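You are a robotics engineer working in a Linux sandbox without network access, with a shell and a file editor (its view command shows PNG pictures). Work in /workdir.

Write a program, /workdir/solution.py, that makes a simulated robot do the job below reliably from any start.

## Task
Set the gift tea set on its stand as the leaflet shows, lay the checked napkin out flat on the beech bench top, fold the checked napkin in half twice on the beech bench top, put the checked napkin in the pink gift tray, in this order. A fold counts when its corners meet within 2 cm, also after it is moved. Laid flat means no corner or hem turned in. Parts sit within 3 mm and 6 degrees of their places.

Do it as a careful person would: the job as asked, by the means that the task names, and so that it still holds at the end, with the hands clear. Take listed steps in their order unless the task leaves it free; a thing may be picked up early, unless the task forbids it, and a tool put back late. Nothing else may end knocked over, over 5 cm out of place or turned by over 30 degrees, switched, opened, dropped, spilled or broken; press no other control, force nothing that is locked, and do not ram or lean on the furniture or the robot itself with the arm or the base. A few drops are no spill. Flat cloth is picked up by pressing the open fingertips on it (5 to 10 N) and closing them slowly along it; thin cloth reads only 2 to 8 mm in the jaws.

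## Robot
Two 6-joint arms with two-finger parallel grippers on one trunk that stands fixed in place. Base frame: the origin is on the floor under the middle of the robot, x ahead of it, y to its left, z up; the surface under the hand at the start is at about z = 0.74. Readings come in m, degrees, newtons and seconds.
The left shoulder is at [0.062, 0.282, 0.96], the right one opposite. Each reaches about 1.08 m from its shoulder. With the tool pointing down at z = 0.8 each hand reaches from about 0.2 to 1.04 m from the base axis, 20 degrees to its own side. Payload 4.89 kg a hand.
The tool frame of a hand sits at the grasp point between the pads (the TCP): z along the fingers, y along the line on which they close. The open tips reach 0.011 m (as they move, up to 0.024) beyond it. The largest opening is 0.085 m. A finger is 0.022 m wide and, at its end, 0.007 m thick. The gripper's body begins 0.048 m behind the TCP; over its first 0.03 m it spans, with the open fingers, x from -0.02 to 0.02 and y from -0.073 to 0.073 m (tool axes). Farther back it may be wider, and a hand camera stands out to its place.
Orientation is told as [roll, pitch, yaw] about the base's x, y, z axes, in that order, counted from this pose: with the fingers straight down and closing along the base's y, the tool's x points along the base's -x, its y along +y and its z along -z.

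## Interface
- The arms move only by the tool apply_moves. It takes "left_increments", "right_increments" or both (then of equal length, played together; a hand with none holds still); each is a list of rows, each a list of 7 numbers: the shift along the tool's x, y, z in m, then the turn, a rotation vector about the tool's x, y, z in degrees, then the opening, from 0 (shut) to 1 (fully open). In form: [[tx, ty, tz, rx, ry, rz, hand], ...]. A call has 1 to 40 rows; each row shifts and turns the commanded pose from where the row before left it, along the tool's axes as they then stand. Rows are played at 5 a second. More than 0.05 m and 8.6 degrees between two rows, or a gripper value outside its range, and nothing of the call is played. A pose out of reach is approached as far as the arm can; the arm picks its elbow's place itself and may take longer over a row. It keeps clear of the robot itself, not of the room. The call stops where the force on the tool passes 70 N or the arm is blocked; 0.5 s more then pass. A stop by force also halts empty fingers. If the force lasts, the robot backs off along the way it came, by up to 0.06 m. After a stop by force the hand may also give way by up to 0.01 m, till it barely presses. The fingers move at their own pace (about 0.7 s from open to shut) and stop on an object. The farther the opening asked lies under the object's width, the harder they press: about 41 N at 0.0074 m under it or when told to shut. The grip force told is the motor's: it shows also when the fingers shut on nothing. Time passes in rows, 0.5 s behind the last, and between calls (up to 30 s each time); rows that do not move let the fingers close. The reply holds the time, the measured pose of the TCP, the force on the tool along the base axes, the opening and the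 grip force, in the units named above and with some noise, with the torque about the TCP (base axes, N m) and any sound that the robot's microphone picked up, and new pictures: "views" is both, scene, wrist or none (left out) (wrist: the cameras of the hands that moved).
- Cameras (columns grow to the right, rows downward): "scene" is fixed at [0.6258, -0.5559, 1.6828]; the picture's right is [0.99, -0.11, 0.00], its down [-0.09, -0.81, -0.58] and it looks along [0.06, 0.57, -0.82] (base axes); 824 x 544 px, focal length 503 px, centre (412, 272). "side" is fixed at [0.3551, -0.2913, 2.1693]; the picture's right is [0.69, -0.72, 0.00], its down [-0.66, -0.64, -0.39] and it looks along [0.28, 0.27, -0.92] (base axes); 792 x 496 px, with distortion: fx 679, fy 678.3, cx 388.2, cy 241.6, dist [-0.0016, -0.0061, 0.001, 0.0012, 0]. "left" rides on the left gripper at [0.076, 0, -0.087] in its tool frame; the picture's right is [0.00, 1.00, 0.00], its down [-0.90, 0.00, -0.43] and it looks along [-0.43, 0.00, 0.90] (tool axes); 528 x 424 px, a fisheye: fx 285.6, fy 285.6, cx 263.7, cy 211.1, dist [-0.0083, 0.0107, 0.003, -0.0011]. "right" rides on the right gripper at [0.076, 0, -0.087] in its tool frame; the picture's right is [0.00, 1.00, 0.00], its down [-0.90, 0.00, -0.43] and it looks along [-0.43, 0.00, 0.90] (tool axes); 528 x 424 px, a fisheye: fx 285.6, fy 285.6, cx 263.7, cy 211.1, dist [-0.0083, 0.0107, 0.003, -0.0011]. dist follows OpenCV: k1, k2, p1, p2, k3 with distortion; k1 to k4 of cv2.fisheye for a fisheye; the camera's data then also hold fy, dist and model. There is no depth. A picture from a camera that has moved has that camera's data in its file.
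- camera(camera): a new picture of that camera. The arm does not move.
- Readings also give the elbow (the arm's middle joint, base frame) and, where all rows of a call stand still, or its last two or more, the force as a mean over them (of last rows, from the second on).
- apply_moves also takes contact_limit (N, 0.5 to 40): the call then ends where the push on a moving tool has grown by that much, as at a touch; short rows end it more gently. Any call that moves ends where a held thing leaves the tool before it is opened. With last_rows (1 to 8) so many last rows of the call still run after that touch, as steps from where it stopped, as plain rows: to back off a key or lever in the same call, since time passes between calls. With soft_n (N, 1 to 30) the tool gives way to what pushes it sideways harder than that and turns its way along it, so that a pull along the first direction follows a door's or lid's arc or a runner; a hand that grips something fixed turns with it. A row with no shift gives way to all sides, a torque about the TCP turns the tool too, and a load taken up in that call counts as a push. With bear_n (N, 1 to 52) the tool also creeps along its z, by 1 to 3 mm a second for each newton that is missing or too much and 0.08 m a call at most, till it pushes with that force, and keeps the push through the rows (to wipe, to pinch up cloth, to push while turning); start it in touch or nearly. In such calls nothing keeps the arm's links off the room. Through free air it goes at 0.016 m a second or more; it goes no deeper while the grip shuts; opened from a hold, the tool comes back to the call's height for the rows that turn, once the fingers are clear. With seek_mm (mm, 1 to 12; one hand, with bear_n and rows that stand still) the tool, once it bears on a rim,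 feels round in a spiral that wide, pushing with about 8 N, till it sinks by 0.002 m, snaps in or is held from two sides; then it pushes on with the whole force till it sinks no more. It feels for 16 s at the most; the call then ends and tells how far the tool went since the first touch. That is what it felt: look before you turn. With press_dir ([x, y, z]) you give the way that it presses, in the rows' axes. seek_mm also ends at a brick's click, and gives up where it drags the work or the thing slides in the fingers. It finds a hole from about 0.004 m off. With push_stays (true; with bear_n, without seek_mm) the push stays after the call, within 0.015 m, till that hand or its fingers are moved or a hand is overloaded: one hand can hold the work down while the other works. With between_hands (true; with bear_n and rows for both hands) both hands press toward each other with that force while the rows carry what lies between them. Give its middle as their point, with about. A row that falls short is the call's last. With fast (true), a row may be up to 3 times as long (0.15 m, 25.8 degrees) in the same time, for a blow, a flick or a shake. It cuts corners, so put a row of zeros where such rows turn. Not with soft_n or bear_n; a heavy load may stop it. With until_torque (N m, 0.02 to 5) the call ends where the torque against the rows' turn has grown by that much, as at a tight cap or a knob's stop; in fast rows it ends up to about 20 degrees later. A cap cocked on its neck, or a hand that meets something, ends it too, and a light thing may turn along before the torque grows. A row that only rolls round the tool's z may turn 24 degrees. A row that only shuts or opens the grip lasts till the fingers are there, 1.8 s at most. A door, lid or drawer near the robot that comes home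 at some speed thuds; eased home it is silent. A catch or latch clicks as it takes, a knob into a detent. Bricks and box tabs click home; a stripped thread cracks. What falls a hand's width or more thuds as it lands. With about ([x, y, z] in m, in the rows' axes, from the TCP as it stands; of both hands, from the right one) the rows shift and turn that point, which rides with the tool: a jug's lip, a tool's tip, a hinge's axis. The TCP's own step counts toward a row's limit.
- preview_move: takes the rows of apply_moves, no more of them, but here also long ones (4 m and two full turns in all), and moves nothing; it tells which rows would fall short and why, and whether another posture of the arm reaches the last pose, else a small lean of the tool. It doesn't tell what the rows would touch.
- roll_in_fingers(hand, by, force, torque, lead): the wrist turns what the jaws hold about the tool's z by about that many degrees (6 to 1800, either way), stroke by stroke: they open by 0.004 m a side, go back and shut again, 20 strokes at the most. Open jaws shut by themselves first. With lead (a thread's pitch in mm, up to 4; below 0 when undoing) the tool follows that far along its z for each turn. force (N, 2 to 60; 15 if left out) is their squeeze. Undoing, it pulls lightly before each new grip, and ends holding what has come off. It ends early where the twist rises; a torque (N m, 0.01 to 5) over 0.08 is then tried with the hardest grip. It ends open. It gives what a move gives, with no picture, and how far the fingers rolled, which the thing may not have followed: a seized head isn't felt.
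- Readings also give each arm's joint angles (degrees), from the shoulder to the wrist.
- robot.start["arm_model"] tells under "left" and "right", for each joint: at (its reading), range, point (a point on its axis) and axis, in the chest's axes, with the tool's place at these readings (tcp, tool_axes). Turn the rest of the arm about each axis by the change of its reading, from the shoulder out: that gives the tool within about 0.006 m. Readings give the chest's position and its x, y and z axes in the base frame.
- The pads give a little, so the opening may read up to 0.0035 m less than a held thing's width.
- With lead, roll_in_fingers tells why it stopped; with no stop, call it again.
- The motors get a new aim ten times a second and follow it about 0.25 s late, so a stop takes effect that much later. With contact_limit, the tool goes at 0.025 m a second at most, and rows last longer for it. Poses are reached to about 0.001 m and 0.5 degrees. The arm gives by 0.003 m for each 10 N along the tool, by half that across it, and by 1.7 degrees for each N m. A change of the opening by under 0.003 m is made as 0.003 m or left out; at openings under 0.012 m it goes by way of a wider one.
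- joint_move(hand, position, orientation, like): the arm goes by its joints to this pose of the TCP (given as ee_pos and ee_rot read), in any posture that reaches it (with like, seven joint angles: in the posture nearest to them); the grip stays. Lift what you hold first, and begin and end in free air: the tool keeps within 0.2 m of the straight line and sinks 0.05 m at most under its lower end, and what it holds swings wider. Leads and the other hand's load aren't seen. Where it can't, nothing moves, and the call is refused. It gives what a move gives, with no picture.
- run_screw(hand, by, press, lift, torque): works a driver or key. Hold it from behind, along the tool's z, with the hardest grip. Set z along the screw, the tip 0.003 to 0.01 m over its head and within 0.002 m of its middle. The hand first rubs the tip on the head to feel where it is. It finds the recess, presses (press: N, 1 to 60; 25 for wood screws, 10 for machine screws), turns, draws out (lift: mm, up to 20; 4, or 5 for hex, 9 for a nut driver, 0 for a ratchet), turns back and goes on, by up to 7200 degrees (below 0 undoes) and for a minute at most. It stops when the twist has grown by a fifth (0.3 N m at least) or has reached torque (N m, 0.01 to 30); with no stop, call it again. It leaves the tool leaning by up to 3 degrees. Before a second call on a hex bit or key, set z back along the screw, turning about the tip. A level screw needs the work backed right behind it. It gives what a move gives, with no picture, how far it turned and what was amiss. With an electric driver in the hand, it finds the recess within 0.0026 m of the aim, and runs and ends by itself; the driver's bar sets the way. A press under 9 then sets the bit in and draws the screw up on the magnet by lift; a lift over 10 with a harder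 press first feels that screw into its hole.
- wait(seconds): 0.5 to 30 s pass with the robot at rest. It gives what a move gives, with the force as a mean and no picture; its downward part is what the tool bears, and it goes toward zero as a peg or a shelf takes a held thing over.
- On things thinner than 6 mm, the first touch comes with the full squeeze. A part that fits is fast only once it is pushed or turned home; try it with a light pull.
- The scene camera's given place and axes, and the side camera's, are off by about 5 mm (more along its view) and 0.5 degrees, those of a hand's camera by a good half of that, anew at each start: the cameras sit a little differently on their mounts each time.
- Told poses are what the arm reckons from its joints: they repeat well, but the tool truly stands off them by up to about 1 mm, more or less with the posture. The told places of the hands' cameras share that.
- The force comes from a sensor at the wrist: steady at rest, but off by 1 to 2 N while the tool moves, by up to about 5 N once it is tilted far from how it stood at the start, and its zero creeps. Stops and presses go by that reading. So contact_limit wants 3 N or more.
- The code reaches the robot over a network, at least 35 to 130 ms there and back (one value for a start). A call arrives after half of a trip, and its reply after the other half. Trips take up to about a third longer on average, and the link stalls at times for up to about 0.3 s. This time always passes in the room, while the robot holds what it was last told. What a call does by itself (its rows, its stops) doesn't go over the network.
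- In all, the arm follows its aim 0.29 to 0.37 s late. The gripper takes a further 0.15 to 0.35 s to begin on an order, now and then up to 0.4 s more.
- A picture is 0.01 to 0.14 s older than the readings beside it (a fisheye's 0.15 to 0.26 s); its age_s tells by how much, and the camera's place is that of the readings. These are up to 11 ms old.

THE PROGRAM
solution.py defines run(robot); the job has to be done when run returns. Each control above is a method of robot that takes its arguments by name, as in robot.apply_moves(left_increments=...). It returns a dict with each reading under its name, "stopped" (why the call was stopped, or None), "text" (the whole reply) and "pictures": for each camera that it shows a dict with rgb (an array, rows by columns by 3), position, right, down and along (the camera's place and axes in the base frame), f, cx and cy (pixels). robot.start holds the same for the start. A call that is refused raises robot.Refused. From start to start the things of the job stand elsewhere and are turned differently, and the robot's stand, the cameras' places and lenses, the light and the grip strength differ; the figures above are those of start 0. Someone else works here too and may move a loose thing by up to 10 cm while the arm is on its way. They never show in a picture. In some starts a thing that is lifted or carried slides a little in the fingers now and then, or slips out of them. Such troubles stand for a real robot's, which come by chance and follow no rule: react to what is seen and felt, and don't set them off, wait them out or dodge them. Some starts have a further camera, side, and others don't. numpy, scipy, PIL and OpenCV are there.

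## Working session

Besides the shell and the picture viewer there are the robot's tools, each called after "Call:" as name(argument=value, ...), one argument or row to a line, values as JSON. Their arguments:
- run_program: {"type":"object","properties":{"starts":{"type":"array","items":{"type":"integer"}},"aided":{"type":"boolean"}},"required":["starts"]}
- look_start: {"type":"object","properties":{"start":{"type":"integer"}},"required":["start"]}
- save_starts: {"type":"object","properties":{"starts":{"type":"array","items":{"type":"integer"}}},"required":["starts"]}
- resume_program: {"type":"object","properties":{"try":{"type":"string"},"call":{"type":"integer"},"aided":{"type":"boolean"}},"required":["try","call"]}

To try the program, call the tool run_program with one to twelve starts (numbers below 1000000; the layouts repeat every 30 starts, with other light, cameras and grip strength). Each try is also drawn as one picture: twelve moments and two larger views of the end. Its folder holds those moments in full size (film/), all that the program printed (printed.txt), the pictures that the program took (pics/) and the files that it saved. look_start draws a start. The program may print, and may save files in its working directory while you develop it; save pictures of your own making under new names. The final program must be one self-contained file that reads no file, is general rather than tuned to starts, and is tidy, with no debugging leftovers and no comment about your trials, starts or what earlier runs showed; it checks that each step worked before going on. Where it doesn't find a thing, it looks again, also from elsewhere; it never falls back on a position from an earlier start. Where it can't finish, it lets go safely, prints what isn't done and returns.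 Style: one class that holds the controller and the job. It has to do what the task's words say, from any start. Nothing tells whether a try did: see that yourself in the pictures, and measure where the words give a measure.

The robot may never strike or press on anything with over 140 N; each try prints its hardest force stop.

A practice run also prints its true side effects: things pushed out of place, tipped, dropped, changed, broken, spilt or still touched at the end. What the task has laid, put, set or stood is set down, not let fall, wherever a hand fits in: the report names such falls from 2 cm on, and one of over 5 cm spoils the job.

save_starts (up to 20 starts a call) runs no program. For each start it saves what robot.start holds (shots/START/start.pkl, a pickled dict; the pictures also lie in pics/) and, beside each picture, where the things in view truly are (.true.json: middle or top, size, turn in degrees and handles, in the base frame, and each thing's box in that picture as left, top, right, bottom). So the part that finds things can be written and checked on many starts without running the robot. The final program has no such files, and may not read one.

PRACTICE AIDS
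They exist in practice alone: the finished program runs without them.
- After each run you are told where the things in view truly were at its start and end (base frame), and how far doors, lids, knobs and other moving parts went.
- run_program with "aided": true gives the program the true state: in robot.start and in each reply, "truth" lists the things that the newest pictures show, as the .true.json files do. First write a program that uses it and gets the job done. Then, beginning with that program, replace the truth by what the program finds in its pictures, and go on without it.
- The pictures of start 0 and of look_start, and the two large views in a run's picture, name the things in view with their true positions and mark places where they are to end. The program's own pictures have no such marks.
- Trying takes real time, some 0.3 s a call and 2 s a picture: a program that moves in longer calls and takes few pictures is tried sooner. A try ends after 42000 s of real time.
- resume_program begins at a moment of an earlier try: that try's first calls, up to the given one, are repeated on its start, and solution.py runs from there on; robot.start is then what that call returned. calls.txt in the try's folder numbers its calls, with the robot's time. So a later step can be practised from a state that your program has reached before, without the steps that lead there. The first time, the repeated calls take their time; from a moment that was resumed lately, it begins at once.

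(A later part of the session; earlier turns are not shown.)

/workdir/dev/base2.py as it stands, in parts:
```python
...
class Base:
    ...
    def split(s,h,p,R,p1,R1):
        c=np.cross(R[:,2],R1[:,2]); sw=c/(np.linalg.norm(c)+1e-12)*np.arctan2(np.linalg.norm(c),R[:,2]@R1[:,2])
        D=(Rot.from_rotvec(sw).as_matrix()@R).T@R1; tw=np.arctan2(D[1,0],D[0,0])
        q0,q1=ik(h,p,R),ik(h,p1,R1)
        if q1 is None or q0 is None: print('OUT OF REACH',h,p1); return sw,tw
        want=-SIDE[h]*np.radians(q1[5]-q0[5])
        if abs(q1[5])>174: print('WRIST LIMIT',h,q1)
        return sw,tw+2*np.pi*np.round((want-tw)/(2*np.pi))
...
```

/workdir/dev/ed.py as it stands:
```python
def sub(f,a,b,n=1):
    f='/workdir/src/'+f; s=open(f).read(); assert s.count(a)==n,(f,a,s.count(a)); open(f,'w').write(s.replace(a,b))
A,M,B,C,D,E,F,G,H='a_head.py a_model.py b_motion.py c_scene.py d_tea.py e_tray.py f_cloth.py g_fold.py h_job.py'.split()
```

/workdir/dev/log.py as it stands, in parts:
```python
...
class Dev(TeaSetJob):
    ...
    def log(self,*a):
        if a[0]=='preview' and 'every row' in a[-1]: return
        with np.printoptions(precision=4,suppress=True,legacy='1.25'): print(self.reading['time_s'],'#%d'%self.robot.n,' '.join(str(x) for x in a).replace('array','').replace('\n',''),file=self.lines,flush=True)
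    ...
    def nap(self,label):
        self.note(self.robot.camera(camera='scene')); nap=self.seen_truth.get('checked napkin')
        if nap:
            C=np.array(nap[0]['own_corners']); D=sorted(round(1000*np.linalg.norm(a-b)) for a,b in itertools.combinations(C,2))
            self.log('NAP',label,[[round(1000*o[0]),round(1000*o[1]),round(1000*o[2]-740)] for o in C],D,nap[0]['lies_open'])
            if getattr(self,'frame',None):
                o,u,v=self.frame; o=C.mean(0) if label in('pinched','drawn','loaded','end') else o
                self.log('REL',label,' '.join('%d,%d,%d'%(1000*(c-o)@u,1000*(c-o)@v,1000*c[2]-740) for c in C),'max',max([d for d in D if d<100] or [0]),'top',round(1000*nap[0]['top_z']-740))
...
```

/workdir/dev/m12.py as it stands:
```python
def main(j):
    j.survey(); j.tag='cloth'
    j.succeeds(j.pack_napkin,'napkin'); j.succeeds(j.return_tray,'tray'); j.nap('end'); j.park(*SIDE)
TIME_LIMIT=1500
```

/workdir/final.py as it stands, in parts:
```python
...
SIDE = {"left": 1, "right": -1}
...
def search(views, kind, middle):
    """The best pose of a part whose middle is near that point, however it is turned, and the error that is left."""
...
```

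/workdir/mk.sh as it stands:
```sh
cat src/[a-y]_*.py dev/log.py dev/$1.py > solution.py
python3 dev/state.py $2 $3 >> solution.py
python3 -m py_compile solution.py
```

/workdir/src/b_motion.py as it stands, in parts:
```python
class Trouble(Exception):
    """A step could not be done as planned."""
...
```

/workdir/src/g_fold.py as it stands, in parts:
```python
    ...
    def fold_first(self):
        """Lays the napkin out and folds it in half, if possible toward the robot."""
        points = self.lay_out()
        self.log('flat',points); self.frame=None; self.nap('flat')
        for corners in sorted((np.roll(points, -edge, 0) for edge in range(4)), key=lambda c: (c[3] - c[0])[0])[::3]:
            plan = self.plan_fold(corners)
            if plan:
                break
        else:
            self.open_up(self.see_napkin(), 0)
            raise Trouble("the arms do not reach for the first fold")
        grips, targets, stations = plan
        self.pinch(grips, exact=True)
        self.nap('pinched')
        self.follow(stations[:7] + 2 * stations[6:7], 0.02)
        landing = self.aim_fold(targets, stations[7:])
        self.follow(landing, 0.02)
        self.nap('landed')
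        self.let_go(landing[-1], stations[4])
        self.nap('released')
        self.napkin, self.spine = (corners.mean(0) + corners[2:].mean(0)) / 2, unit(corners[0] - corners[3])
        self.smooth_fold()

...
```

```bash
cd /workdir; grep -n "" runs/099_start117/log.txt | sed -n '/NAP flat/,/NAP released/p' | cut -c1-330; for d in runs/077_start* runs/084_start* runs/075_start*; do python3 - $d <<'E'
import sys,re,numpy as np
d=sys.argv[1]
for l in open(d+'/log.txt'):
    if ' plan ' in l: plan=l.split(' plan ')[1].strip()
    m=re.search(r'NAP (\w+) (\[\[.*?\]\])',l)
    if m:
        C=np.array(eval(m[2]))
        if m[1]=='flat': F=C
        if m[1]=='pinched': Pn=C
        if m[1]=='aim': A=C
        if m[1]=='released':
            o=np.argsort(np.linalg.norm(C-F,axis=1)); lo=sorted(o[:2],key=lambda i:-C[i,1]); top=sorted(o[2:],key=lambda i:-C[i,1])
            print(d[5:8],d[14:],'away' if F[lo,0].mean()>F[top,0].mean() else 'tow',(Pn-F)[lo,:2].tolist(),(A-F)[lo,:2].tolist(),(C-F)[lo,:2].tolist(),(C[top]-C[lo]).tolist(),plan.replace("'",'').replace('right','r').replace('left','l')[:30])
E
done | tr -d ' ' | tail -48
```

```text
30:671.7 #95 NAP flat [[429, 30, 2], [428, -258, 6], [718, -277, 1], [722, 17, 1]] [288, 291, 293, 294, 403, 422] 0.99
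31:671.7 #96 plan 75 [('left', 15, 47), ('right', 0, 45)]
32:676.9 #99 shot 16 left tip_offset/pinch/fold_first ([[429, 30, 2], [428, -258, 6], [718, -277, 1], [722, 17, 1]], 0.99)
33:676.9 #99 offset left [-0.001   0.0026  0.    ] [0.429 0.028 0.742]
34:676.9 #100 shot 17 right tip_offset/pinch/fold_first ([[429, 30, 2], [428, -258, 6], [718, -277, 1], [722, 17, 1]], 0.99)
35:676.9 #100 offset right [0.0038 0.0039 0.    ] [ 0.4243 -0.2612  0.742 ]
36:687.6 #105 pinched {'left': 0.0008, 'right': 0.002}
37:687.6 #106 NAP pinched [[428, 23, 9], [445, -240, 22], [716, -272, 1], [715, 19, 1]] [264, 274, 287, 291, 375, 412] 0.97
38:692.3 #109 shot 18 left tip_offset/aim_fold/fold_first ([[638, 6, 2], [658, -253, 76], [755, -266, 1], [698, 19, 1]], 0.6)
39:692.3 #109 offset left [-0.0162  0.0002  0.    ] [0.7139 0.0162 0.742 ]
40:692.3 #110 shot 19 right tip_offset/aim_fold/fold_first ([[638, 6, 2], [658, -253, 76], [755, -266, 1], [698, 19, 1]], 0.6)
41:692.3 #110 offset right [0.0308 0.0011 0.    ] [ 0.7073 -0.2701  0.742 ]
42:692.3 #111 NAP aim [[638, 6, 2], [658, -253, 76], [755, -266, 1], [698, 19, 1]] [61, 123, 270, 285, 291, 296] 0.6
43:692.3 #111 aimed True
44:694.1 #114 NAP landed [[659, 11, 5], [693, -256, 19], [756, -266, 1], [698, 19, 1]] [40, 66, 270, 276, 291, 294] 0.56
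45:698.6 #117 NAP released [[659, 12, 5], [699, -263, 12], [756, -266, 1], [698, 19, 1]] [40, 58, 278, 282, 291, 294] 0.56
077102tow[[6,-2],[10,0]][[-5,-2],[13,-1]][[-10,-3],[16,-2]][[13,-3,11],[-9,7,8]]45[(r,0,47),(l,0,52)]
077109tow[[4,-3],[6,-2]][[2,-3],[6,-2]][[1,-2],[6,-2]][[3,-2,11],[8,14,12]]71[(r,0,43),(l,0,47)]
077109tow[[7,-2],[6,0]][[3,-3],[8,2]][[-6,4],[7,5]][[16,-4,16],[2,13,7]]180[(r,0,52),(l,30,52)]
077109tow[[9,3],[7,4]][[8,3],[7,4]][[8,3],[7,4]][[-6,-1,8],[10,-4,3]]45[(r,0,52),(l,0,47)]
077109tow[[5,-3],[7,-3]][[2,-3],[7,-3]][[1,-3],[6,-3]][[20,-1,10],[1,7,6]]71[(r,0,52),(l,0,35)]
077110tow[[9,-1],[9,-1]][[4,-2],[12,0]][[4,-1],[11,1]][[13,-5,11],[-12,17,3]]15[(r,0,47),(l,0,45)]
077111tow[[8,-3],[7,-2]][[5,-2],[7,-2]][[4,-2],[8,-4]][[9,-6,10],[-6,9,2]]0[(r,0,45),(l,0,45)]
077117tow[[5,-2],[6,-2]][[2,-2],[8,-1]][[0,-1],[7,-4]][[17,-14,10],[-5,10,9]]112[(r,0,43),(l,0,43)]
07790tow[[6,-1],[6,1]][[5,-1],[6,1]][[3,0],[6,1]][[6,-3,13],[7,12,9]]0[(r,0,45),(l,0,45)]
07792tow[[8,-1],[5,1]][[4,-1],[5,1]][[0,-2],[9,-1]][[16,-7,11],[-6,15,10]]41[(r,0,35),(l,0,45)]
07795tow[[5,1],[4,1]][[4,1],[4,1]][[1,-1],[11,-1]][[18,-20,14],[-11,12,13]]0[(r,0,45),(l,0,45)]
07796tow[[7,-3],[5,-1]][[1,-2],[10,0]][[-2,-1],[14,-3]][[18,-13,12],[-5,12,20]]71[(r,0,43),(l,0,47)]
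07799tow[[4,-2],[8,-1]][[4,-2],[8,-1]][[5,-2],[5,-3]][[2,6,1],[3,5,4]]60[(r,0,52),(l,0,52)]
084123tow[[6,1],[7,1]][[-2,2],[13,3]][[-3,3],[11,5]][[6,-17,15],[-7,7,0]]82[(r,0,32),(l,0,43)]
084127tow[[7,-2],[4,1]][[4,-1],[5,1]][[3,-1],[4,1]][[6,-1,2],[0,0,2]]0[(r,0,45),(l,0,45)]
084128tow[[5,-2],[5,-1]][[-4,-3],[9,-1]][[-6,-2],[9,-3]][[13,-3,13],[-5,28,15]]41[(r,0,45),(l,0,35)]
084130tow[[5,-2],[6,-1]][[5,-2],[3,-2]][[5,0],[2,0]][[5,-1,6],[8,10,2]]45[(r,0,52),(l,0,47)]
084134tow[[3,-1],[8,-1]][[-4,-2],[12,-1]][[-6,-2],[12,-1]][[19,-19,15],[-7,9,10]]41[(r,0,47),(l,0,32)]
084135tow[[6,0],[4,-1]][[7,0],[2,2]][[3,1],[0,1]][[1,1,1],[13,12,13]]71[(r,0,52),(l,0,35)]
084136tow[[5,1],[5,1]][[-9,0],[10,1]][[-11,0],[10,1]][[31,-23,13],[8,6,2]]82[(r,0,35),(l,0,35)]
084137tow[[8,-1],[7,0]][[-1,-1],[10,0]][[-3,1],[8,2]][[18,-8,5],[-3,5,0]]0[(r,0,45),(l,0,45)]
084139tow[[5,-2],[10,-1]][[1,-2],[11,-1]][[-3,-1],[11,0]][[3,4,3],[-1,5,2]]71[(r,0,52),(l,0,35)]
084140tow[[4,0],[5,3]][[8,0],[0,2]][[4,0],[-2,0]][[11,0,9],[17,20,8]]30[(r,0,52),(l,0,45)]
084144tow[[2,-2],[5,0]][[2,-2],[5,0]][[1,-1],[3,0]][[-2,1,4],[7,18,20]]0[(r,0,45),(l,0,45)]
07560tow[[9,-1],[6,1]][[1,0],[9,1]][[-3,4],[10,3]][[29,-20,7],[1,1,12]]0[(r,0,45),(l,0,45)]
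07560tow[[3,-5],[5,-3]][[0,-5],[5,-3]][[-3,-5],[5,-3]][[17,-9,1],[6,-3,-4]]0[(r,0,45),(l,0,45)]
07562tow[[10,-1],[7,0]][[8,-1],[7,0]][[5,0],[4,-2]][[10,-12,13],[-1,4,0]]41[(r,0,35),(l,0,45)]
07565tow[[5,-3],[7,-1]][[4,-3],[7,-1]][[3,-2],[5,-3]][[9,-11,9],[1,6,-1]]15[(r,0,45),(l,0,47)]
07565tow[[3,-4],[6,-3]][[1,-3],[7,-3]][[-4,1],[5,-2]][[21,-8,5],[-8,-1,0]]56[(r,0,45),(l,0,43)]
07566tow[[4,-4],[8,-5]][[-1,-4],[10,-4]][[-2,-4],[12,-4]][[23,-18,7],[-3,6,21]]91[(r,0,32),(l,0,25)]
07567tow[[5,-1],[6,-1]][[5,-1],[4,-1]][[5,0],[3,-2]][[12,-13,13],[-1,-1,5]]0[(r,0,45),(l,0,45)]
07567tow[[7,0],[6,0]][[4,0],[6,0]][[0,0],[5,1]][[17,-6,1],[-8,1,2]]0[(r,0,45),(l,0,45)]
07568tow[[7,1],[5,1]][[8,0],[-2,1]][[6,3],[-2,1]][[4,-1,-2],[12,9,9]]15[(r,0,45),(l,0,47)]
07568tow[[5,-1],[7,-1]][[-18,-1],[14,0]][[-26,-1],[14,1]][[31,7,-12],[-1,7,0]]56[(r,0,45),(l,0,43)]
07568tow[[5,-3],[7,-2]][[4,-3],[7,-2]][[4,-3],[5,-3]][[8,-7,12],[2,4,13]]30[(r,0,47),(l,0,47)]
07569tow[[6,2],[4,0]][[7,1],[2,0]][[7,1],[2,0]][[-17,-8,-4],[3,11,9]]15[(r,0,47),(l,0,45)]
07569tow[[4,-2],[5,-1]][[1,-1],[7,-1]][[-4,-1],[5,1]][[13,-6,10],[-2,0,5]]45[(r,0,47),(l,0,52)]
07572tow[[6,0],[5,1]][[8,-1],[0,1]][[8,-1],[0,1]][[5,-10,16],[10,8,8]]30[(r,0,47),(l,0,47)]
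07573tow[[12,5],[6,5]][[13,5],[0,5]][[4,3],[0,3]][[8,-4,8],[17,17,13]]0[(r,0,45),(l,0,45)]
07573tow[[6,-1],[6,0]][[5,-1],[5,1]][[5,2],[4,1]][[2,2,4],[20,18,11]]0[(r,0,45),(l,0,45)]
07574tow[[4,2],[7,1]][[-4,2],[12,2]][[-5,2],[12,1]][[19,-16,15],[-8,-1,6]]41[(r,0,47),(l,0,32)]
07574tow[[5,0],[6,1]][[4,0],[6,0]][[0,1],[6,0]][[18,-12,12],[1,8,15]]56[(r,0,47),(l,0,35)]
07575tow[[9,-1],[6,-2]][[10,-2],[4,-2]][[10,-1],[2,-1]][[0,-6,3],[5,4,1]]45[(r,0,52),(l,0,47)]
07575tow[[9,-1],[8,-1]][[11,-1],[7,-1]][[7,-1],[6,-3]][[9,-4,13],[-11,8,-4]]56[(r,0,43),(l,0,45)]
07576tow[[11,-1],[9,0]][[11,-1],[9,0]][[5,-1],[9,0]][[3,0,7],[-5,5,0]]82[(r,0,35),(l,0,35)]
07576tow[[9,3],[5,3]][[14,2],[-5,3]][[25,-3],[-10,2]][[35,-7,-10],[22,26,1]]91[(r,0,20),(l,0,35)]
```

```bash
cd /workdir; python3 - <<'E'
import sys,re,numpy as np,glob
out=[];sp=[]
for d in sorted(glob.glob('runs/07[457]_start*')+glob.glob('runs/084_start*')):
  kind=None
  for l in open(d+'/log.txt'):
    if ' area ' in l: area=float(l.split()[3])
    if ' plan ' in l: kind='fold'
    if ' pair ' in l: kind='pair'
    if ' draw ' in l or ' second ' in l: kind='x'
    if " pinched {" in l:
        W=eval(l.split(' pinched ')[1])
        if kind=='pair' and area>0.9: sp.append((round(W['left']*1e4),round(W['right']*1e4)))
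    m=re.search(r'NAP (\w+) (\[\[.*?\]\])',l)
    if ' close [[ ' in l: x=np.array(re.findall(r'-?\d\.\d*',l.split(' close ')[1]),float); Q,lack=x[:12].reshape(4,3),x[12:16]
    if m:
        C=np.array(eval(m[2]))
        if m[1]=='flat': F=C
        if m[1]=='pinched': Pn=C
        if m[1]=='released':
            o=np.argsort(np.linalg.norm(C-F,axis=1)); lo=sorted(o[:2],key=lambda i:-C[i,1]); top=sorted(o[2:],key=lambda i:-C[i,1])
            for h,t,b in zip(('left','right'),top,lo):
                i=np.linalg.norm(Q[:,:2]-F[t,:2]/1000,axis=1).argmin()
                out.append((h[0],round(lack[i]*1000),int(F[t,2]),round(W[h]*1e4),int(Pn[t,2]),int(((C[t]-C[b])[0]+(C[t]-C[b])[1]*(1 if h=='right' else -1))/1.414)))
print(sp)
for h in 'lr': print(h,' '.join('%d/z%d:w%d,z%d>%d'%o[1:] for o in sorted(out) if o[0]==h))
E
```

```text
Traceback (most recent call last):
  File "<stdin>", line 23, in <module>
NameError: name 'Pn' is not defined
```

```bash
cd /workdir; cat > dev/t_pin.py <<'E'
import sys,re,numpy as np,glob
out=[];sp=[]
for d in sorted(sum((glob.glob(f'runs/{r}_start*') for r in sys.argv[1:]),[])):
  kind=None
  for l in open(d+'/log.txt'):
    if ' area ' in l: area=float(l.split()[3])
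    if ' plan ' in l: kind='fold'
    if ' pair ' in l: kind='pair'
    if ' draw ' in l or ' second ' in l: kind='x'
    if " pinched {" in l:
        W=eval(l.split(' pinched ')[1])
        if kind=='pair' and area>0.9: sp.append('%d/%d'%(round(W['left']*1e4),round(W['right']*1e4)))
    m=re.search(r'NAP (\w+) (\[\[.*?\]\])',l)
    if ' close [[ ' in l: x=np.array(re.findall(r'-?\d\.\d*',l.split(' close ')[1]),float); Q,lack=x[:12].reshape(4,3),x[12:16]
    if m:
        C=np.array(eval(m[2]))
        if m[1]=='flat': F=C
        if m[1]=='pinched': Pn=C
        if m[1]=='released':
            o=np.argsort(np.linalg.norm(C-F,axis=1)); lo=sorted(o[:2],key=lambda i:-C[i,1]); top=sorted(o[2:],key=lambda i:-C[i,1])
            for h,t,b in zip(('left','right'),top,lo):
                i=np.linalg.norm(Q[:,:2]-F[t,:2]/1000,axis=1).argmin()
                out.append((h[0],round(lack[i]*1000),int(F[t,2]),round(W[h]*1e4),int(Pn[t,2]),int(((C[t]-C[b])[0]+(C[t]-C[b])[1]*(1 if h=='right' else -1))/1.414)))
print(' '.join(sp))
for h in 'lr': print(h,' '.join('%d/z%d:w%d,z%d>%d'%o[1:] for o in sorted(out) if o[0]==h))
E
python3 dev/t_pin.py 077 084; grep -n "def gripper_points" -A14 src/a_*.py | cut -d- -f3-; grep -n "def tip_reach" -A4 src/a_*.py | cut -d- -f3-
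```

```text
21/21 16/23 21/21 16/16 21/21 21/21 17/24 20/17 24/17 17/24 20/20 20/24 24/20 20/24 27/20 24/17 17/24 24/20 20/20 16/20 23/20 16/16 20/20 24/16 24/24 24/20 15/24 20/16 16/24 20/16 17/24 19/17 17/19 19/24 24/17 24/19 19/29 24/17 19/25 25/15 20/15 14/22 20/20
l 4/z1:w20,z10>14 6/z12:w17,z23>-3 8/z6:w16,z21>-2 9/z1:w14,z19>0 9/z1:w20,z11>7 9/z1:w23,z10>26 9/z2:w15,z27>4 10/z1:w16,z12>12 10/z1:w21,z8>26 10/z1:w24,z12>21 10/z3:w24,z16>16 11/z1:w19,z12>-2 11/z3:w15,z19>0 12/z1:w15,z12>6 12/z1:w19,z11>4 12/z1:w20,z12>3 12/z2:w15,z18>10 12/z4:w24,z19>11 13/z1:w20,z11>38 14/z5:w21,z23>11 15/z1:w20,z14>18 15/z3:w17,z23>14 16/z1:w15,z19>16 16/z2:w20,z17>21
r 3/z10:w16,z20>1 4/z6:w20,z21>15 6/z1:w20,z7>26 6/z9:w20,z21>17 7/z5:w19,z19>12 7/z6:w20,z26>5 7/z7:w22,z19>2 8/z6:w16,z22>1 9/z1:w15,z12>6 9/z5:w16,z16>-1 10/z1:w20,z12>5 10/z6:w20,z21>3 10/z7:w15,z21>0 11/z1:w16,z14>0 11/z1:w19,z12>4 11/z2:w16,z15>9 11/z5:w15,z23>2 12/z1:w21,z20>0 12/z10:w24,z26>10 13/z1:w17,z11>16 13/z1:w20,z12>3 14/z1:w19,z7>17 14/z3:w20,z18>13 15/z9:w17,z33>4
src/a_head.py:187:def gripper_points(opening, spacing=0.006):
    """Points on the gripper and on its camera, in tool axes."""
    sections, points = gripper_sections(opening), []
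    for a, b in zip(sections, sections[1:]):
        for t in np.linspace(0, 1, min(5, 2 + int((a[3] - b[3]) / spacing)))[:-1]:
            inner, outer, half, z = a + t * (b - a)
            points += [(x * half, s * y, z) for x in (-1, 0, 1) for y in np.linspace(inner, outer, 3) for s in (-1, 1)]
    box = CAMERA + np.array(list(itertools.product((-0.015, 0.02), (-0.022, 0, 0.022), (-0.03, 0.01))))
    return np.vstack([points, box])


def gripper_gap(balls, p, axes, opening):
    """Least distance of the balls (x, y, z, radius) from the gripper, for each of its poses."""
    q = (balls[:, :3] - p[:, None]) @ axes
    *sizes, heights = gripper_sections(opening)[::-1].T
src/a_head.py:175:def tip_reach(opening):
    return np.interp(opening, [0, 0.15, 0.3, 0.45, 0.6, 0.8, 1], [23.9, 24.4, 23.7, 22.8, 20.7, 16.7, 10.9]) / 1000


def gripper_sections(opening):
```

```bash
cd /workdir; python3 - <<'E'
exec(open('dev/ed.py').read())
sub(G,'''        self.nap('pinched')
''','''        self.nap('pinched')
        if min(map(self.width, SIDE)) < 0.0011:
            raise Trouble("a corner is held by its very tip only")
''')
E
sed -i 's/TIME_LIMIT=1500/TIME_LIMIT=1200/' dev/m12.py; sh mk.sh m12; cp -r src src_100
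```

```text
(no output)
```

Call:
run_program(
  starts=[154,166,167,169,162,170,177,153,157,150,156,164],
  aided=true,
)

```text
start 154: the program ran to its end; ended at 540 s after 388 calls; force stops 0; side effects: none; picture: runs/100_start154/film.png
truly, at the start (base frame, m): tea set stand middle [0.485, 0.252, 0.747], turned 118.0 degrees; gift teapot middle [0.679, 0.384, 0.777], turned 57.0 degrees; coiled teapot lid middle [0.776, 0.316, 0.748], turned 115.0 degrees; gift teacup middle [0.593, 0.487, 0.752], turned -177.0 degrees; gift teacup middle [0.706, 0.474, 0.756], turned 44.0 degrees; gift teacup middle [0.62, 0.27, 0.764], turned -12.0 degrees; gift teacup middle [0.766, 0.24, 0.752], turned 98.0 degrees; checked napkin middle [0.71, 0.069, 0.756], its own corners [[0.611, 0.043, 0.744], [0.758, 0.027, 0.744], [0.8, 0.046, 0.741], [0.634, 0.165, 0.741]], 32% lying open; beech bench top top [0.78, 0.245, 0.74], turned -90.0 degrees; tray top [0.562, -0.121, 0.744], turned -101.0 degrees; pink gift tray middle [0.562, -0.121, 0.751], turned -101.0 degrees; board of tea things middle [0.67, 0.345, 0.746], turned -90.0 degrees
truly, at the end (base frame, m): tea set stand middle [0.485, 0.252, 0.747], turned 118.0 degrees; gift teapot middle [0.679, 0.384, 0.777], turned 57.0 degrees; coiled teapot lid middle [0.776, 0.316, 0.748], turned 115.0 degrees; gift teacup middle [0.593, 0.487, 0.752], turned -177.0 degrees; gift teacup middle [0.706, 0.474, 0.756], turned 44.0 degrees; gift teacup middle [0.62, 0.27, 0.764], turned -12.0 degrees; gift teacup middle [0.766, 0.24, 0.752], turned 98.0 degrees; checked napkin middle [0.568, -0.11, 0.747], its own corners [[0.486, -0.158, 0.748], [0.477, -0.161, 0.751], [0.475, -0.157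, 0.745], [0.496, -0.161, 0.75]], 27% lying open; beech bench top top [0.78, 0.245, 0.74], turned -90.0 degrees; tray top [0.564, -0.121, 0.744], turned -101.0 degrees; board of tea things middle [0.67, 0.345, 0.746], turned -90.0 degrees; pink gift tray middle [0.564, -0.121, 0.751], turned -101.0 degrees

start 166: the program ran to its end; ended at 725 s after 540 calls; force stops 0; side effects: none; picture: runs/100_start166/film.png
truly, at the start (base frame, m): tea set stand middle [0.399, 0.324, 0.747], turned -88.0 degrees; gift teapot middle [0.614, 0.462, 0.777], turned 117.0 degrees; coiled teapot lid middle [0.602, 0.293, 0.759], turned -90.0 degrees; gift teacup middle [0.584, 0.337, 0.764], turned -24.0 degrees; gift teacup middle [0.622, 0.202, 0.752], turned 8.0 degrees; gift teacup middle [0.488, 0.369, 0.758], turned -50.0 degrees; gift teacup middle [0.487, 0.228, 0.756], turned 150.0 degrees; checked napkin middle [0.603, 0.081, 0.758], its own corners [[0.526, 0.101, 0.747], [0.627, 0.052, 0.747], [0.699, 0.032, 0.741], [0.562, 0.191, 0.741]], 28% lying open; beech bench top top [0.68, 0.245, 0.74], turned -90.0 degrees; tray top [0.458, -0.136, 0.744], turned -114.0 degrees; pink gift tray middle [0.458, -0.136, 0.751], turned -114.0 degrees; board of tea things middle [0.57, 0.345, 0.746], turned -90.0 degrees; tea set leaflet middle [0.849, 0.239, 0.873], turned -79.0 degrees
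truly, at the end (base frame, m): tea set stand middle [0.399, 0.324, 0.747], turned -88.0 degrees; gift teapot middle [0.614, 0.462, 0.777], turned 117.0 degrees; coiled teapot lid middle [0.602, 0.293, 0.759], turned -90.0 degrees; gift teacup middle [0.584, 0.337, 0.764], turned -24.0 degrees; gift teacup middle [0.622, 0.202, 0.752], turned 8.0 degrees; gift teacup middle [0.488, 0.369, 0.758], turned -50.0 degrees; gift teacup middle [0.487, 0.228, 0.756], turned 150.0 degrees; checked napkin middle [0.467, -0.131, 0.748], its own corners [[0.378, -0.162, 0.751], [0.388, -0.162, 0.751], [0.393, -0.175, 0.746], [0.38, -0.161, 0.752]], 27% lying open; beech bench top top [0.68, 0.245, 0.74], turned -90.0 degrees; tray top [0.457, -0.136, 0.744], turned -114.0 degrees; board of tea things middle [0.57, 0.345, 0.746], turned -90.0 degrees; pink gift tray middle [0.457, -0.136, 0.751], turned -114.0 degrees

start 167: the program ran to its end; ended at 855 s after 617 calls; force stops 0; side effects: none; picture: runs/100_start167/film.png
truly, at the start (base frame, m): tea set stand middle [0.534, 0.408, 0.747], turned 62.0 degrees; gift teapot middle [0.779, 0.473, 0.777], turned -133.0 degrees; coiled teapot lid middle [0.752, 0.343, 0.759], turned -90.0 degrees; gift teacup middle [0.78, 0.287, 0.764], turned 13.0 degrees; gift teacup middle [0.724, 0.392, 0.764], turned -140.0 degrees; gift teacup middle [0.667, 0.483, 0.764], turned 175.0 degrees; gift teacup middle [0.685, 0.25, 0.752], turned 8.0 degrees; checked napkin middle [0.722, 0.061, 0.757], its own corners [[0.654, 0.036, 0.741], [0.774, 0.036, 0.741], [0.825, 0.091, 0.745], [0.631, 0.138, 0.741]], 28% lying open; beech bench top top [0.83, 0.295, 0.74], turned -90.0 degrees; tray top [0.594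, -0.17, 0.744], turned -84.0 degrees; board of tea things middle [0.72, 0.395, 0.746], turned -90.0 degrees; pink gift tray middle [0.594, -0.17, 0.751], turned -84.0 degrees; tea set leaflet middle [1.006, 0.257, 0.873], turned -76.0 degrees
truly, at the end (base frame, m): tea set stand middle [0.534, 0.408, 0.747], turned 62.0 degrees; gift teapot middle [0.779, 0.473, 0.777], turned -133.0 degrees; coiled teapot lid middle [0.752, 0.343, 0.759], turned -90.0 degrees; gift teacup middle [0.78, 0.287, 0.764], turned 13.0 degrees; gift teacup middle [0.724, 0.392, 0.764], turned -140.0 degrees; gift teacup middle [0.667, 0.483, 0.764], turned 175.0 degrees; gift teacup middle [0.685, 0.25, 0.752], turned 8.0 degrees; checked napkin middle [0.601, -0.169, 0.747], its own corners [[0.542, -0.243, 0.747], [0.544, -0.242, 0.745], [0.535, -0.245, 0.752], [0.538, -0.245, 0.75]], 27% lying open; beech bench top top [0.83, 0.295, 0.74], turned -90.0 degrees; tray top [0.596, -0.172, 0.744], turned -84.0 degrees; board of tea things middle [0.72, 0.395, 0.746], turned -90.0 degrees; pink gift tray middle [0.596, -0.172, 0.751], turned -84.0 degrees

start 169: the program ran to its end; ended at 969 s after 702 calls; force stops 0; side effects: none; picture: runs/100_start169/film.png
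truly, at the start (base frame, m): tea set stand middle [0.37, 0.16, 0.747], turned -87.0 degrees; gift teapot middle [0.672, 0.07, 0.756], turned 71.0 degrees; coiled teapot lid middle [0.602, 0.143, 0.759], turned -90.0 degrees; gift teacup middle [0.601, 0.212, 0.764], turned -160.0 degrees; gift teacup middle [0.533, 0.206, 0.764], turned -1.0 degrees; gift teacup middle [0.651, 0.316, 0.758], turned -141.0 degrees; gift teacup middle [0.534, 0.142, 0.764], turned -44.0 degrees; checked napkin middle [0.527, -0.059, 0.76], its own corners [[0.471, -0.066, 0.741], [0.57, -0.075, 0.741], [0.639, -0.041, 0.741], [0.446, 0.038, 0.741]], 28% lying open; beech bench top top [0.68, 0.095, 0.74], turned -90.0 degrees; tray top [0.482, -0.384, 0.744], turned -82.0 degrees; board of tea things middle [0.57, 0.195, 0.746], turned -90.0 degrees; pink gift tray middle [0.482, -0.384, 0.751], turned -82.0 degrees; tea set leaflet middle [0.872, 0.0, 0.873], turned -104.0 degrees
truly, at the end (base frame, m): tea set stand middle [0.37, 0.16, 0.747], turned -87.0 degrees; gift teapot middle [0.673, 0.072, 0.756], turned 79.0 degrees; coiled teapot lid middle [0.602, 0.143, 0.759], turned -90.0 degrees; gift teacup middle [0.601, 0.212, 0.764], turned -160.0 degrees; gift teacup middle [0.533, 0.206, 0.764], turned -1.0 degrees; gift teacup middle [0.651, 0.316, 0.758], turned -141.0 degrees; gift teacup middle [0.534, 0.142, 0.764], turned -44.0 degrees; checked napkin middle [0.488, -0.377, 0.748], its own corners [[0.432, -0.458, 0.745], [0.429, -0.454, 0.745], [0.424, -0.459, 0.745], [0.434, -0.458, 0.745]], 27% lying open; beech bench top top [0.68, 0.095, 0.74], turned -90.0 degrees; tray top [0.483, -0.384, 0.744], turned -82.0 degrees; pink gift tray middle [0.483, -0.384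, 0.751], turned -82.0 degrees; board of tea things middle [0.57, 0.195, 0.746], turned -90.0 degrees

start 162: the program ran to its end; ended at 998 s after 690 calls; force stops 0; side effects: none; picture: runs/100_start162/film.png
truly, at the start (base frame, m): tea set stand middle [0.547, 0.147, 0.747], turned -104.0 degrees; gift teapot middle [0.753, 0.351, 0.777], turned 124.0 degrees; coiled teapot lid middle [0.752, 0.193, 0.759], turned -90.0 degrees; gift teacup middle [0.803, 0.241, 0.757], turned -79.0 degrees; gift teacup middle [0.758, 0.135, 0.764], turned 138.0 degrees; gift teacup middle [0.728, 0.274, 0.764], turned -120.0 degrees; gift teacup middle [0.692, 0.166, 0.764], turned 8.0 degrees; checked napkin middle [0.677, -0.032, 0.755], its own corners [[0.607, -0.026, 0.741], [0.711, -0.067, 0.745], [0.758, -0.066, 0.741], [0.616, 0.077, 0.741]], 30% lying open; beech bench top top [0.83, 0.145, 0.74], turned -90.0 degrees; tray top [0.6, -0.352, 0.744], turned -88.0 degrees; pink gift tray middle [0.6, -0.352, 0.751], turned -88.0 degrees; board of tea things middle [0.72, 0.245, 0.746], turned -90.0 degrees
truly, at the end (base frame, m): tea set stand middle [0.547, 0.147, 0.747], turned -104.0 degrees; gift teapot middle [0.753, 0.351, 0.777], turned 124.0 degrees; coiled teapot lid middle [0.752, 0.193, 0.759], turned -90.0 degrees; gift teacup middle [0.803, 0.241, 0.757], turned -79.0 degrees; gift teacup middle [0.758, 0.135, 0.764], turned 138.0 degrees; gift teacup middle [0.728, 0.274, 0.764], turned -120.0 degrees; gift teacup middle [0.692, 0.166, 0.764], turned 8.0 degrees; checked napkin middle [0.608, -0.346, 0.747], its own corners [[0.543, -0.412, 0.757], [0.542, -0.411, 0.745], [0.539, -0.416, 0.748], [0.54, -0.417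, 0.749]], 26% lying open; beech bench top top [0.83, 0.145, 0.74], turned -90.0 degrees; tray top [0.598, -0.354, 0.744], turned -88.0 degrees; pink gift tray middle [0.598, -0.354, 0.751], turned -88.0 degrees; board of tea things middle [0.72, 0.245, 0.746], turned -90.0 degrees

start 170: the program ran to its end; ended at 667 s after 487 calls; force stops 0; side effects: none; picture: runs/100_start170/film.png
truly, at the start (base frame, m): tea set stand middle [0.458, 0.328, 0.747], turned -87.0 degrees; gift teapot middle [0.738, 0.288, 0.76], turned 87.0 degrees; coiled teapot lid middle [0.663, 0.191, 0.759], turned -86.0 degrees; gift teacup middle [0.614, 0.327, 0.764], turned 114.0 degrees; gift teacup middle [0.562, 0.287, 0.764], turned -66.0 degrees; gift teacup middle [0.614, 0.201, 0.764], turned 175.0 degrees; gift teacup middle [0.572, 0.124, 0.764], turned 140.0 degrees; checked napkin middle [0.558, -0.032, 0.757], its own corners [[0.489, -0.031, 0.741], [0.582, -0.063, 0.746], [0.638, -0.058, 0.741], [0.493, 0.08, 0.741]], 29% lying open; beech bench top top [0.73, 0.145, 0.74], turned -90.0 degrees; tray top [0.558, -0.318, 0.744], turned -87.0 degrees; board of tea things middle [0.627, 0.24, 0.746], turned -86.0 degrees; pink gift tray middle [0.558, -0.318, 0.751], turned -87.0 degrees
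truly, at the end (base frame, m): tea set stand middle [0.458, 0.328, 0.747], turned -87.0 degrees; gift teapot middle [0.738, 0.288, 0.76], turned 87.0 degrees; coiled teapot lid middle [0.663, 0.191, 0.759], turned -86.0 degrees; gift teacup middle [0.614, 0.327, 0.764], turned 114.0 degrees; gift teacup middle [0.562, 0.287, 0.764], turned -66.0 degrees; gift teacup middle [0.614, 0.201, 0.764], turned 175.0 degrees; gift teacup middle [0.572, 0.124, 0.764], turned 140.0 degrees; checked napkin middle [0.562, -0.315, 0.747], its own corners [[0.493, -0.385, 0.746], [0.492, -0.387, 0.745], [0.491, -0.382, 0.745], [0.494, -0.383, 0.748]], 27% lying open; beech bench top top [0.73, 0.145, 0.74], turned -90.0 degrees; tray top [0.558, -0.319, 0.744], turned -87.0 degrees; pink gift tray middle [0.558, -0.319, 0.751], turned -87.0 degrees; board of tea things middle [0.627, 0.24, 0.746], turned -86.0 degrees

start 177: the program ran to its end; ended at 736 s after 607 calls; force stops 0; side effects: none; picture: runs/100_start177/film.png
truly, at the start (base frame, m): tea set stand middle [0.408, 0.178, 0.747], turned -90.0 degrees; gift teapot middle [0.626, 0.315, 0.777], turned 117.0 degrees; coiled teapot lid middle [0.602, 0.193, 0.759], turned -90.0 degrees; gift teacup middle [0.487, 0.215, 0.756], turned -168.0 degrees; gift teacup middle [0.564, 0.24, 0.764], turned 144.0 degrees; gift teacup middle [0.653, 0.205, 0.757], turned -101.0 degrees; gift teacup middle [0.532, 0.148, 0.764], turned -123.0 degrees; checked napkin middle [0.472, -0.029, 0.757], its own corners [[0.416, -0.048, 0.741], [0.518, -0.054, 0.743], [0.573, -0.01, 0.741], [0.384, 0.059, 0.741]], 29% lying open; beech bench top top [0.68, 0.145, 0.74], turned -90.0 degrees; tray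 top [0.428, -0.291, 0.744], turned -84.0 degrees; board of tea things middle [0.57, 0.245, 0.746], turned -90.0 degrees; tea set leaflet middle [0.864, 0.136, 0.873], turned -75.0 degrees; pink gift tray middle [0.428, -0.291, 0.751], turned -84.0 degrees
truly, at the end (base frame, m): tea set stand middle [0.408, 0.178, 0.747], turned -90.0 degrees; gift teapot middle [0.626, 0.315, 0.777], turned 117.0 degrees; coiled teapot lid middle [0.602, 0.193, 0.759], turned -90.0 degrees; gift teacup middle [0.487, 0.215, 0.756], turned -168.0 degrees; gift teacup middle [0.564, 0.24, 0.764], turned 144.0 degrees; gift teacup middle [0.653, 0.205, 0.757], turned -101.0 degrees; gift teacup middle [0.532, 0.148, 0.764], turned -123.0 degrees; checked napkin middle [0.434, -0.289, 0.747], its own corners [[0.369, -0.366, 0.747], [0.37, -0.357, 0.746], [0.369, -0.365, 0.745], [0.37, -0.365, 0.746]], 26% lying open; beech bench top top [0.68, 0.145, 0.74], turned -90.0 degrees; tray top [0.428, -0.292, 0.744], turned -85.0 degrees; pink gift tray middle [0.428, -0.292, 0.751], turned -85.0 degrees; board of tea things middle [0.57, 0.245, 0.746], turned -90.0 degrees

start 153: the program ran to its end; ended at 563 s after 410 calls; force stops 0; side effects: none; picture: runs/100_start153/film.png
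truly, at the start (base frame, m): tea set stand middle [0.435, 0.298, 0.747], turned -100.0 degrees; gift teapot middle [0.568, 0.258, 0.777], turned 143.0 degrees; coiled teapot lid middle [0.67, 0.167, 0.752], turned -143.0 degrees; gift teacup middle [0.584, 0.383, 0.764], turned -90.0 degrees; gift teacup middle [0.584, 0.325, 0.764], turned -90.0 degrees; gift teacup middle [0.679, 0.24, 0.764], turned -71.0 degrees; gift teacup middle [0.556, 0.166, 0.756], turned -141.0 degrees; checked napkin middle [0.624, 0.056, 0.756], its own corners [[0.549, 0.047, 0.741], [0.661, -0.007, 0.741], [0.733, 0.07, 0.741], [0.557, 0.153, 0.741]], 28% lying open; beech bench top top [0.73, 0.195, 0.74], turned -90.0 degrees; tray top [0.536, -0.187, 0.744], turned -66.0 degrees; board of tea things middle [0.62, 0.295, 0.746], turned -90.0 degrees; pink gift tray middle [0.536, -0.187, 0.751], turned -66.0 degrees; tea set leaflet middle [0.948, 0.191, 0.873], turned -86.0 degrees
truly, at the end (base frame, m): tea set stand middle [0.435, 0.298, 0.747], turned -100.0 degrees; gift teapot middle [0.568, 0.258, 0.777], turned 143.0 degrees; coiled teapot lid middle [0.67, 0.167, 0.752], turned -143.0 degrees; gift teacup middle [0.584, 0.383, 0.764], turned -90.0 degrees; gift teacup middle [0.584, 0.325, 0.764], turned -90.0 degrees; gift teacup middle [0.679, 0.24, 0.764], turned -71.0 degrees; gift teacup middle [0.556, 0.166, 0.756], turned -141.0 degrees; checked napkin middle [0.538, -0.182, 0.747], its own corners [[0.503, -0.276, 0.75], [0.503, -0.272, 0.745], [0.495, -0.272, 0.745], [0.506, -0.273, 0.751]], 27% lying open; beech bench top top [0.73, 0.195, 0.74], turned -90.0 degrees; tray top [0.536, -0.188, 0.744], turned -66.0 degrees; board of tea things middle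 [0.62, 0.295, 0.746], turned -90.0 degrees; pink gift tray middle [0.536, -0.188, 0.751], turned -66.0 degrees

start 157: the program ran to its end; ended at 967 s after 681 calls; force stops 0; side effects: none; picture: runs/100_start157/film.png
truly, at the start (base frame, m): tea set stand middle [0.527, 0.438, 0.747], turned -99.0 degrees; gift teapot middle [0.864, 0.464, 0.761], turned -101.0 degrees; coiled teapot lid middle [0.826, 0.34, 0.748], turned -32.0 degrees; gift teacup middle [0.637, 0.512, 0.757], turned 57.0 degrees; gift teacup middle [0.789, 0.286, 0.764], turned 132.0 degrees; gift teacup middle [0.669, 0.371, 0.764], turned -177.0 degrees; gift teacup middle [0.745, 0.34, 0.764], turned -179.0 degrees; checked napkin middle [0.661, 0.104, 0.758], its own corners [[0.612, 0.091, 0.743], [0.716, 0.054, 0.741], [0.759, 0.141, 0.741], [0.572, 0.182, 0.741]], 27% lying open; beech bench top top [0.83, 0.295, 0.74], turned -90.0 degrees; tray top [0.655, -0.168, 0.744], turned -84.0 degrees; board of tea things middle [0.72, 0.395, 0.746], turned -90.0 degrees; pink gift tray middle [0.655, -0.168, 0.751], turned -84.0 degrees
truly, at the end (base frame, m): tea set stand middle [0.527, 0.438, 0.747], turned -99.0 degrees; gift teapot middle [0.864, 0.464, 0.761], turned -101.0 degrees; coiled teapot lid middle [0.826, 0.34, 0.748], turned -32.0 degrees; gift teacup middle [0.637, 0.512, 0.757], turned 57.0 degrees; gift teacup middle [0.789, 0.286, 0.764], turned 132.0 degrees; gift teacup middle [0.669, 0.371, 0.764], turned -177.0 degrees; gift teacup middle [0.745, 0.34, 0.764], turned -179.0 degrees; checked napkin middle [0.655, -0.166, 0.747], its own corners [[0.596, -0.245, 0.749], [0.593, -0.238, 0.745], [0.596, -0.245, 0.754],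 [0.595, -0.242, 0.753]], 26% lying open; beech bench top top [0.83, 0.295, 0.74], turned -90.0 degrees; tray top [0.656, -0.171, 0.744], turned -84.0 degrees; board of tea things middle [0.72, 0.395, 0.746], turned -90.0 degrees; pink gift tray middle [0.656, -0.171, 0.751], turned -84.0 degrees

start 150: the program ran to its end; ended at 623 s after 459 calls; force stops 0; side effects: none; picture: runs/100_start150/film.png
truly, at the start (base frame, m): tea set stand middle [0.565, 0.295, 0.747], turned -86.0 degrees; gift teapot middle [0.808, 0.175, 0.757], turned 9.0 degrees; coiled teapot lid middle [0.752, 0.293, 0.759], turned -90.0 degrees; gift teacup middle [0.757, 0.474, 0.756], turned 49.0 degrees; gift teacup middle [0.673, 0.411, 0.764], turned -32.0 degrees; gift teacup middle [0.68, 0.241, 0.764], turned -102.0 degrees; gift teacup middle [0.789, 0.416, 0.764], turned 83.0 degrees; checked napkin middle [0.654, 0.094, 0.761], its own corners [[0.59, 0.073, 0.74], [0.684, 0.013, 0.745], [0.765, 0.105, 0.741], [0.559, 0.181, 0.741]], 34% lying open; beech bench top top [0.83, 0.245, 0.74], turned -90.0 degrees; tray top [0.625, -0.258, 0.744], turned -87.0 degrees; pink gift tray middle [0.625, -0.258, 0.751], turned -87.0 degrees; board of tea things middle [0.72, 0.345, 0.746], turned -90.0 degrees
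truly, at the end (base frame, m): tea set stand middle [0.565, 0.295, 0.747], turned -86.0 degrees; gift teapot middle [0.83, 0.199, 0.756], turned 22.0 degrees; coiled teapot lid middle [0.752, 0.293, 0.759], turned -90.0 degrees; gift teacup middle [0.757, 0.474, 0.756], turned 49.0 degrees; gift teacup middle [0.673, 0.411, 0.764], turned -32.0 degrees; gift teacup middle [0.68, 0.241, 0.764], turned -102.0 degrees; gift teacup middle [0.789, 0.416, 0.764], turned 83.0 degrees; checked napkin middle [0.625, -0.256, 0.747], its own corners [[0.557, -0.329, 0.747], [0.562, -0.328, 0.745], [0.556, -0.327, 0.745], [0.56, -0.328, 0.748]], 26% lying open; beech bench top top [0.83, 0.245, 0.74], turned -90.0 degrees; tray top [0.625, -0.26, 0.744], turned -87.0 degrees; pink gift tray middle [0.625, -0.26, 0.751], turned -87.0 degrees; board of tea things middle [0.72, 0.345, 0.746], turned -90.0 degrees

start 156: the program ran to its end; ended at 728 s after 542 calls; force stops 0; side effects: none; picture: runs/100_start156/film.png
truly, at the start (base frame, m): tea set stand middle [0.449, 0.228, 0.747], turned -83.0 degrees; gift teapot middle [0.669, 0.306, 0.777], turned 25.0 degrees; coiled teapot lid middle [0.652, 0.243, 0.759], turned -90.0 degrees; gift teacup middle [0.679, 0.387, 0.764], turned 22.0 degrees; gift teacup middle [0.612, 0.398, 0.764], turned 37.0 degrees; gift teacup middle [0.584, 0.267, 0.764], turned -90.0 degrees; gift teacup middle [0.676, 0.182, 0.764], turned 152.0 degrees; checked napkin middle [0.623, 0.036, 0.759], its own corners [[0.548, 0.037, 0.741], [0.649, -0.01, 0.748], [0.777, 0.048, 0.741], [0.561, 0.136, 0.741]], 32% lying open; beech bench top top [0.73, 0.195, 0.74], turned -90.0 degrees; tray top [0.484, -0.244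, 0.744], turned -76.0 degrees; board of tea things middle [0.62, 0.295, 0.746], turned -90.0 degrees; pink gift tray middle [0.484, -0.244, 0.751], turned -76.0 degrees
truly, at the end (base frame, m): tea set stand middle [0.449, 0.228, 0.747], turned -83.0 degrees; gift teapot middle [0.669, 0.306, 0.777], turned 25.0 degrees; coiled teapot lid middle [0.652, 0.243, 0.759], turned -90.0 degrees; gift teacup middle [0.679, 0.387, 0.764], turned 22.0 degrees; gift teacup middle [0.612, 0.398, 0.764], turned 37.0 degrees; gift teacup middle [0.584, 0.267, 0.764], turned -90.0 degrees; gift teacup middle [0.676, 0.182, 0.764], turned 152.0 degrees; checked napkin middle [0.49, -0.239, 0.748], its own corners [[0.433, -0.323, 0.747], [0.446, -0.319, 0.744], [0.443, -0.324, 0.753], [0.437, -0.317, 0.756]], 26% lying open; beech bench top top [0.73, 0.195, 0.74], turned -90.0 degrees; tray top [0.483, -0.245, 0.744], turned -76.0 degrees; pink gift tray middle [0.483, -0.245, 0.751], turned -76.0 degrees; board of tea things middle [0.62, 0.295, 0.746], turned -90.0 degrees

start 164: the program ran to its end; ended at 783 s after 583 calls; force stops 0; side effects: none; picture: runs/100_start164/film.png
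truly, at the start (base frame, m): tea set stand middle [0.451, 0.361, 0.747], turned -94.0 degrees; gift teapot middle [0.616, 0.373, 0.777], turned -64.0 degrees; coiled teapot lid middle [0.652, 0.293, 0.759], turned -90.0 degrees; gift teacup middle [0.558, 0.474, 0.756], turned 46.0 degrees; gift teacup middle [0.672, 0.244, 0.764], turned 33.0 degrees; gift teacup middle [0.538, 0.298, 0.758], turned -44.0 degrees; gift teacup middle [0.638, 0.474, 0.756], turned 50.0 degrees; checked napkin middle [0.566, 0.039, 0.757], its own corners [[0.507, 0.049, 0.741], [0.598, 0.009, 0.743], [0.658, 0.002, 0.741], [0.49, 0.145, 0.741]], 32% lying open; beech bench top top [0.73, 0.245, 0.74], turned -90.0 degrees; tray top [0.541, -0.223, 0.744], turned -89.0 degrees; board of tea things middle [0.62, 0.345, 0.746], turned -90.0 degrees; pink gift tray middle [0.541, -0.223, 0.751], turned -89.0 degrees
truly, at the end (base frame, m): tea set stand middle [0.451, 0.361, 0.747], turned -94.0 degrees; gift teapot middle [0.616, 0.373, 0.777], turned -64.0 degrees; coiled teapot lid middle [0.652, 0.293, 0.759], turned -90.0 degrees; gift teacup middle [0.558, 0.474, 0.756], turned 46.0 degrees; gift teacup middle [0.672, 0.244, 0.764], turned 33.0 degrees; gift teacup middle [0.538, 0.298, 0.758], turned -44.0 degrees; gift teacup middle [0.638, 0.474, 0.756], turned 50.0 degrees; checked napkin middle [0.54, -0.22, 0.747], its own corners [[0.468, -0.292, 0.747], [0.476, -0.29, 0.745], [0.476, -0.289, 0.75], [0.472, -0.294, 0.747]], 26% lying open; beech bench top top [0.73, 0.245, 0.74], turned -90.0 degrees; tray top [0.538, -0.224, 0.744], turned -90.0 degrees; board of tea things middle [0.62, 0.345, 0.746], turned -90.0 degrees; pink gift tray middle [0.538, -0.224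, 0.751], turned -90.0 degrees
```

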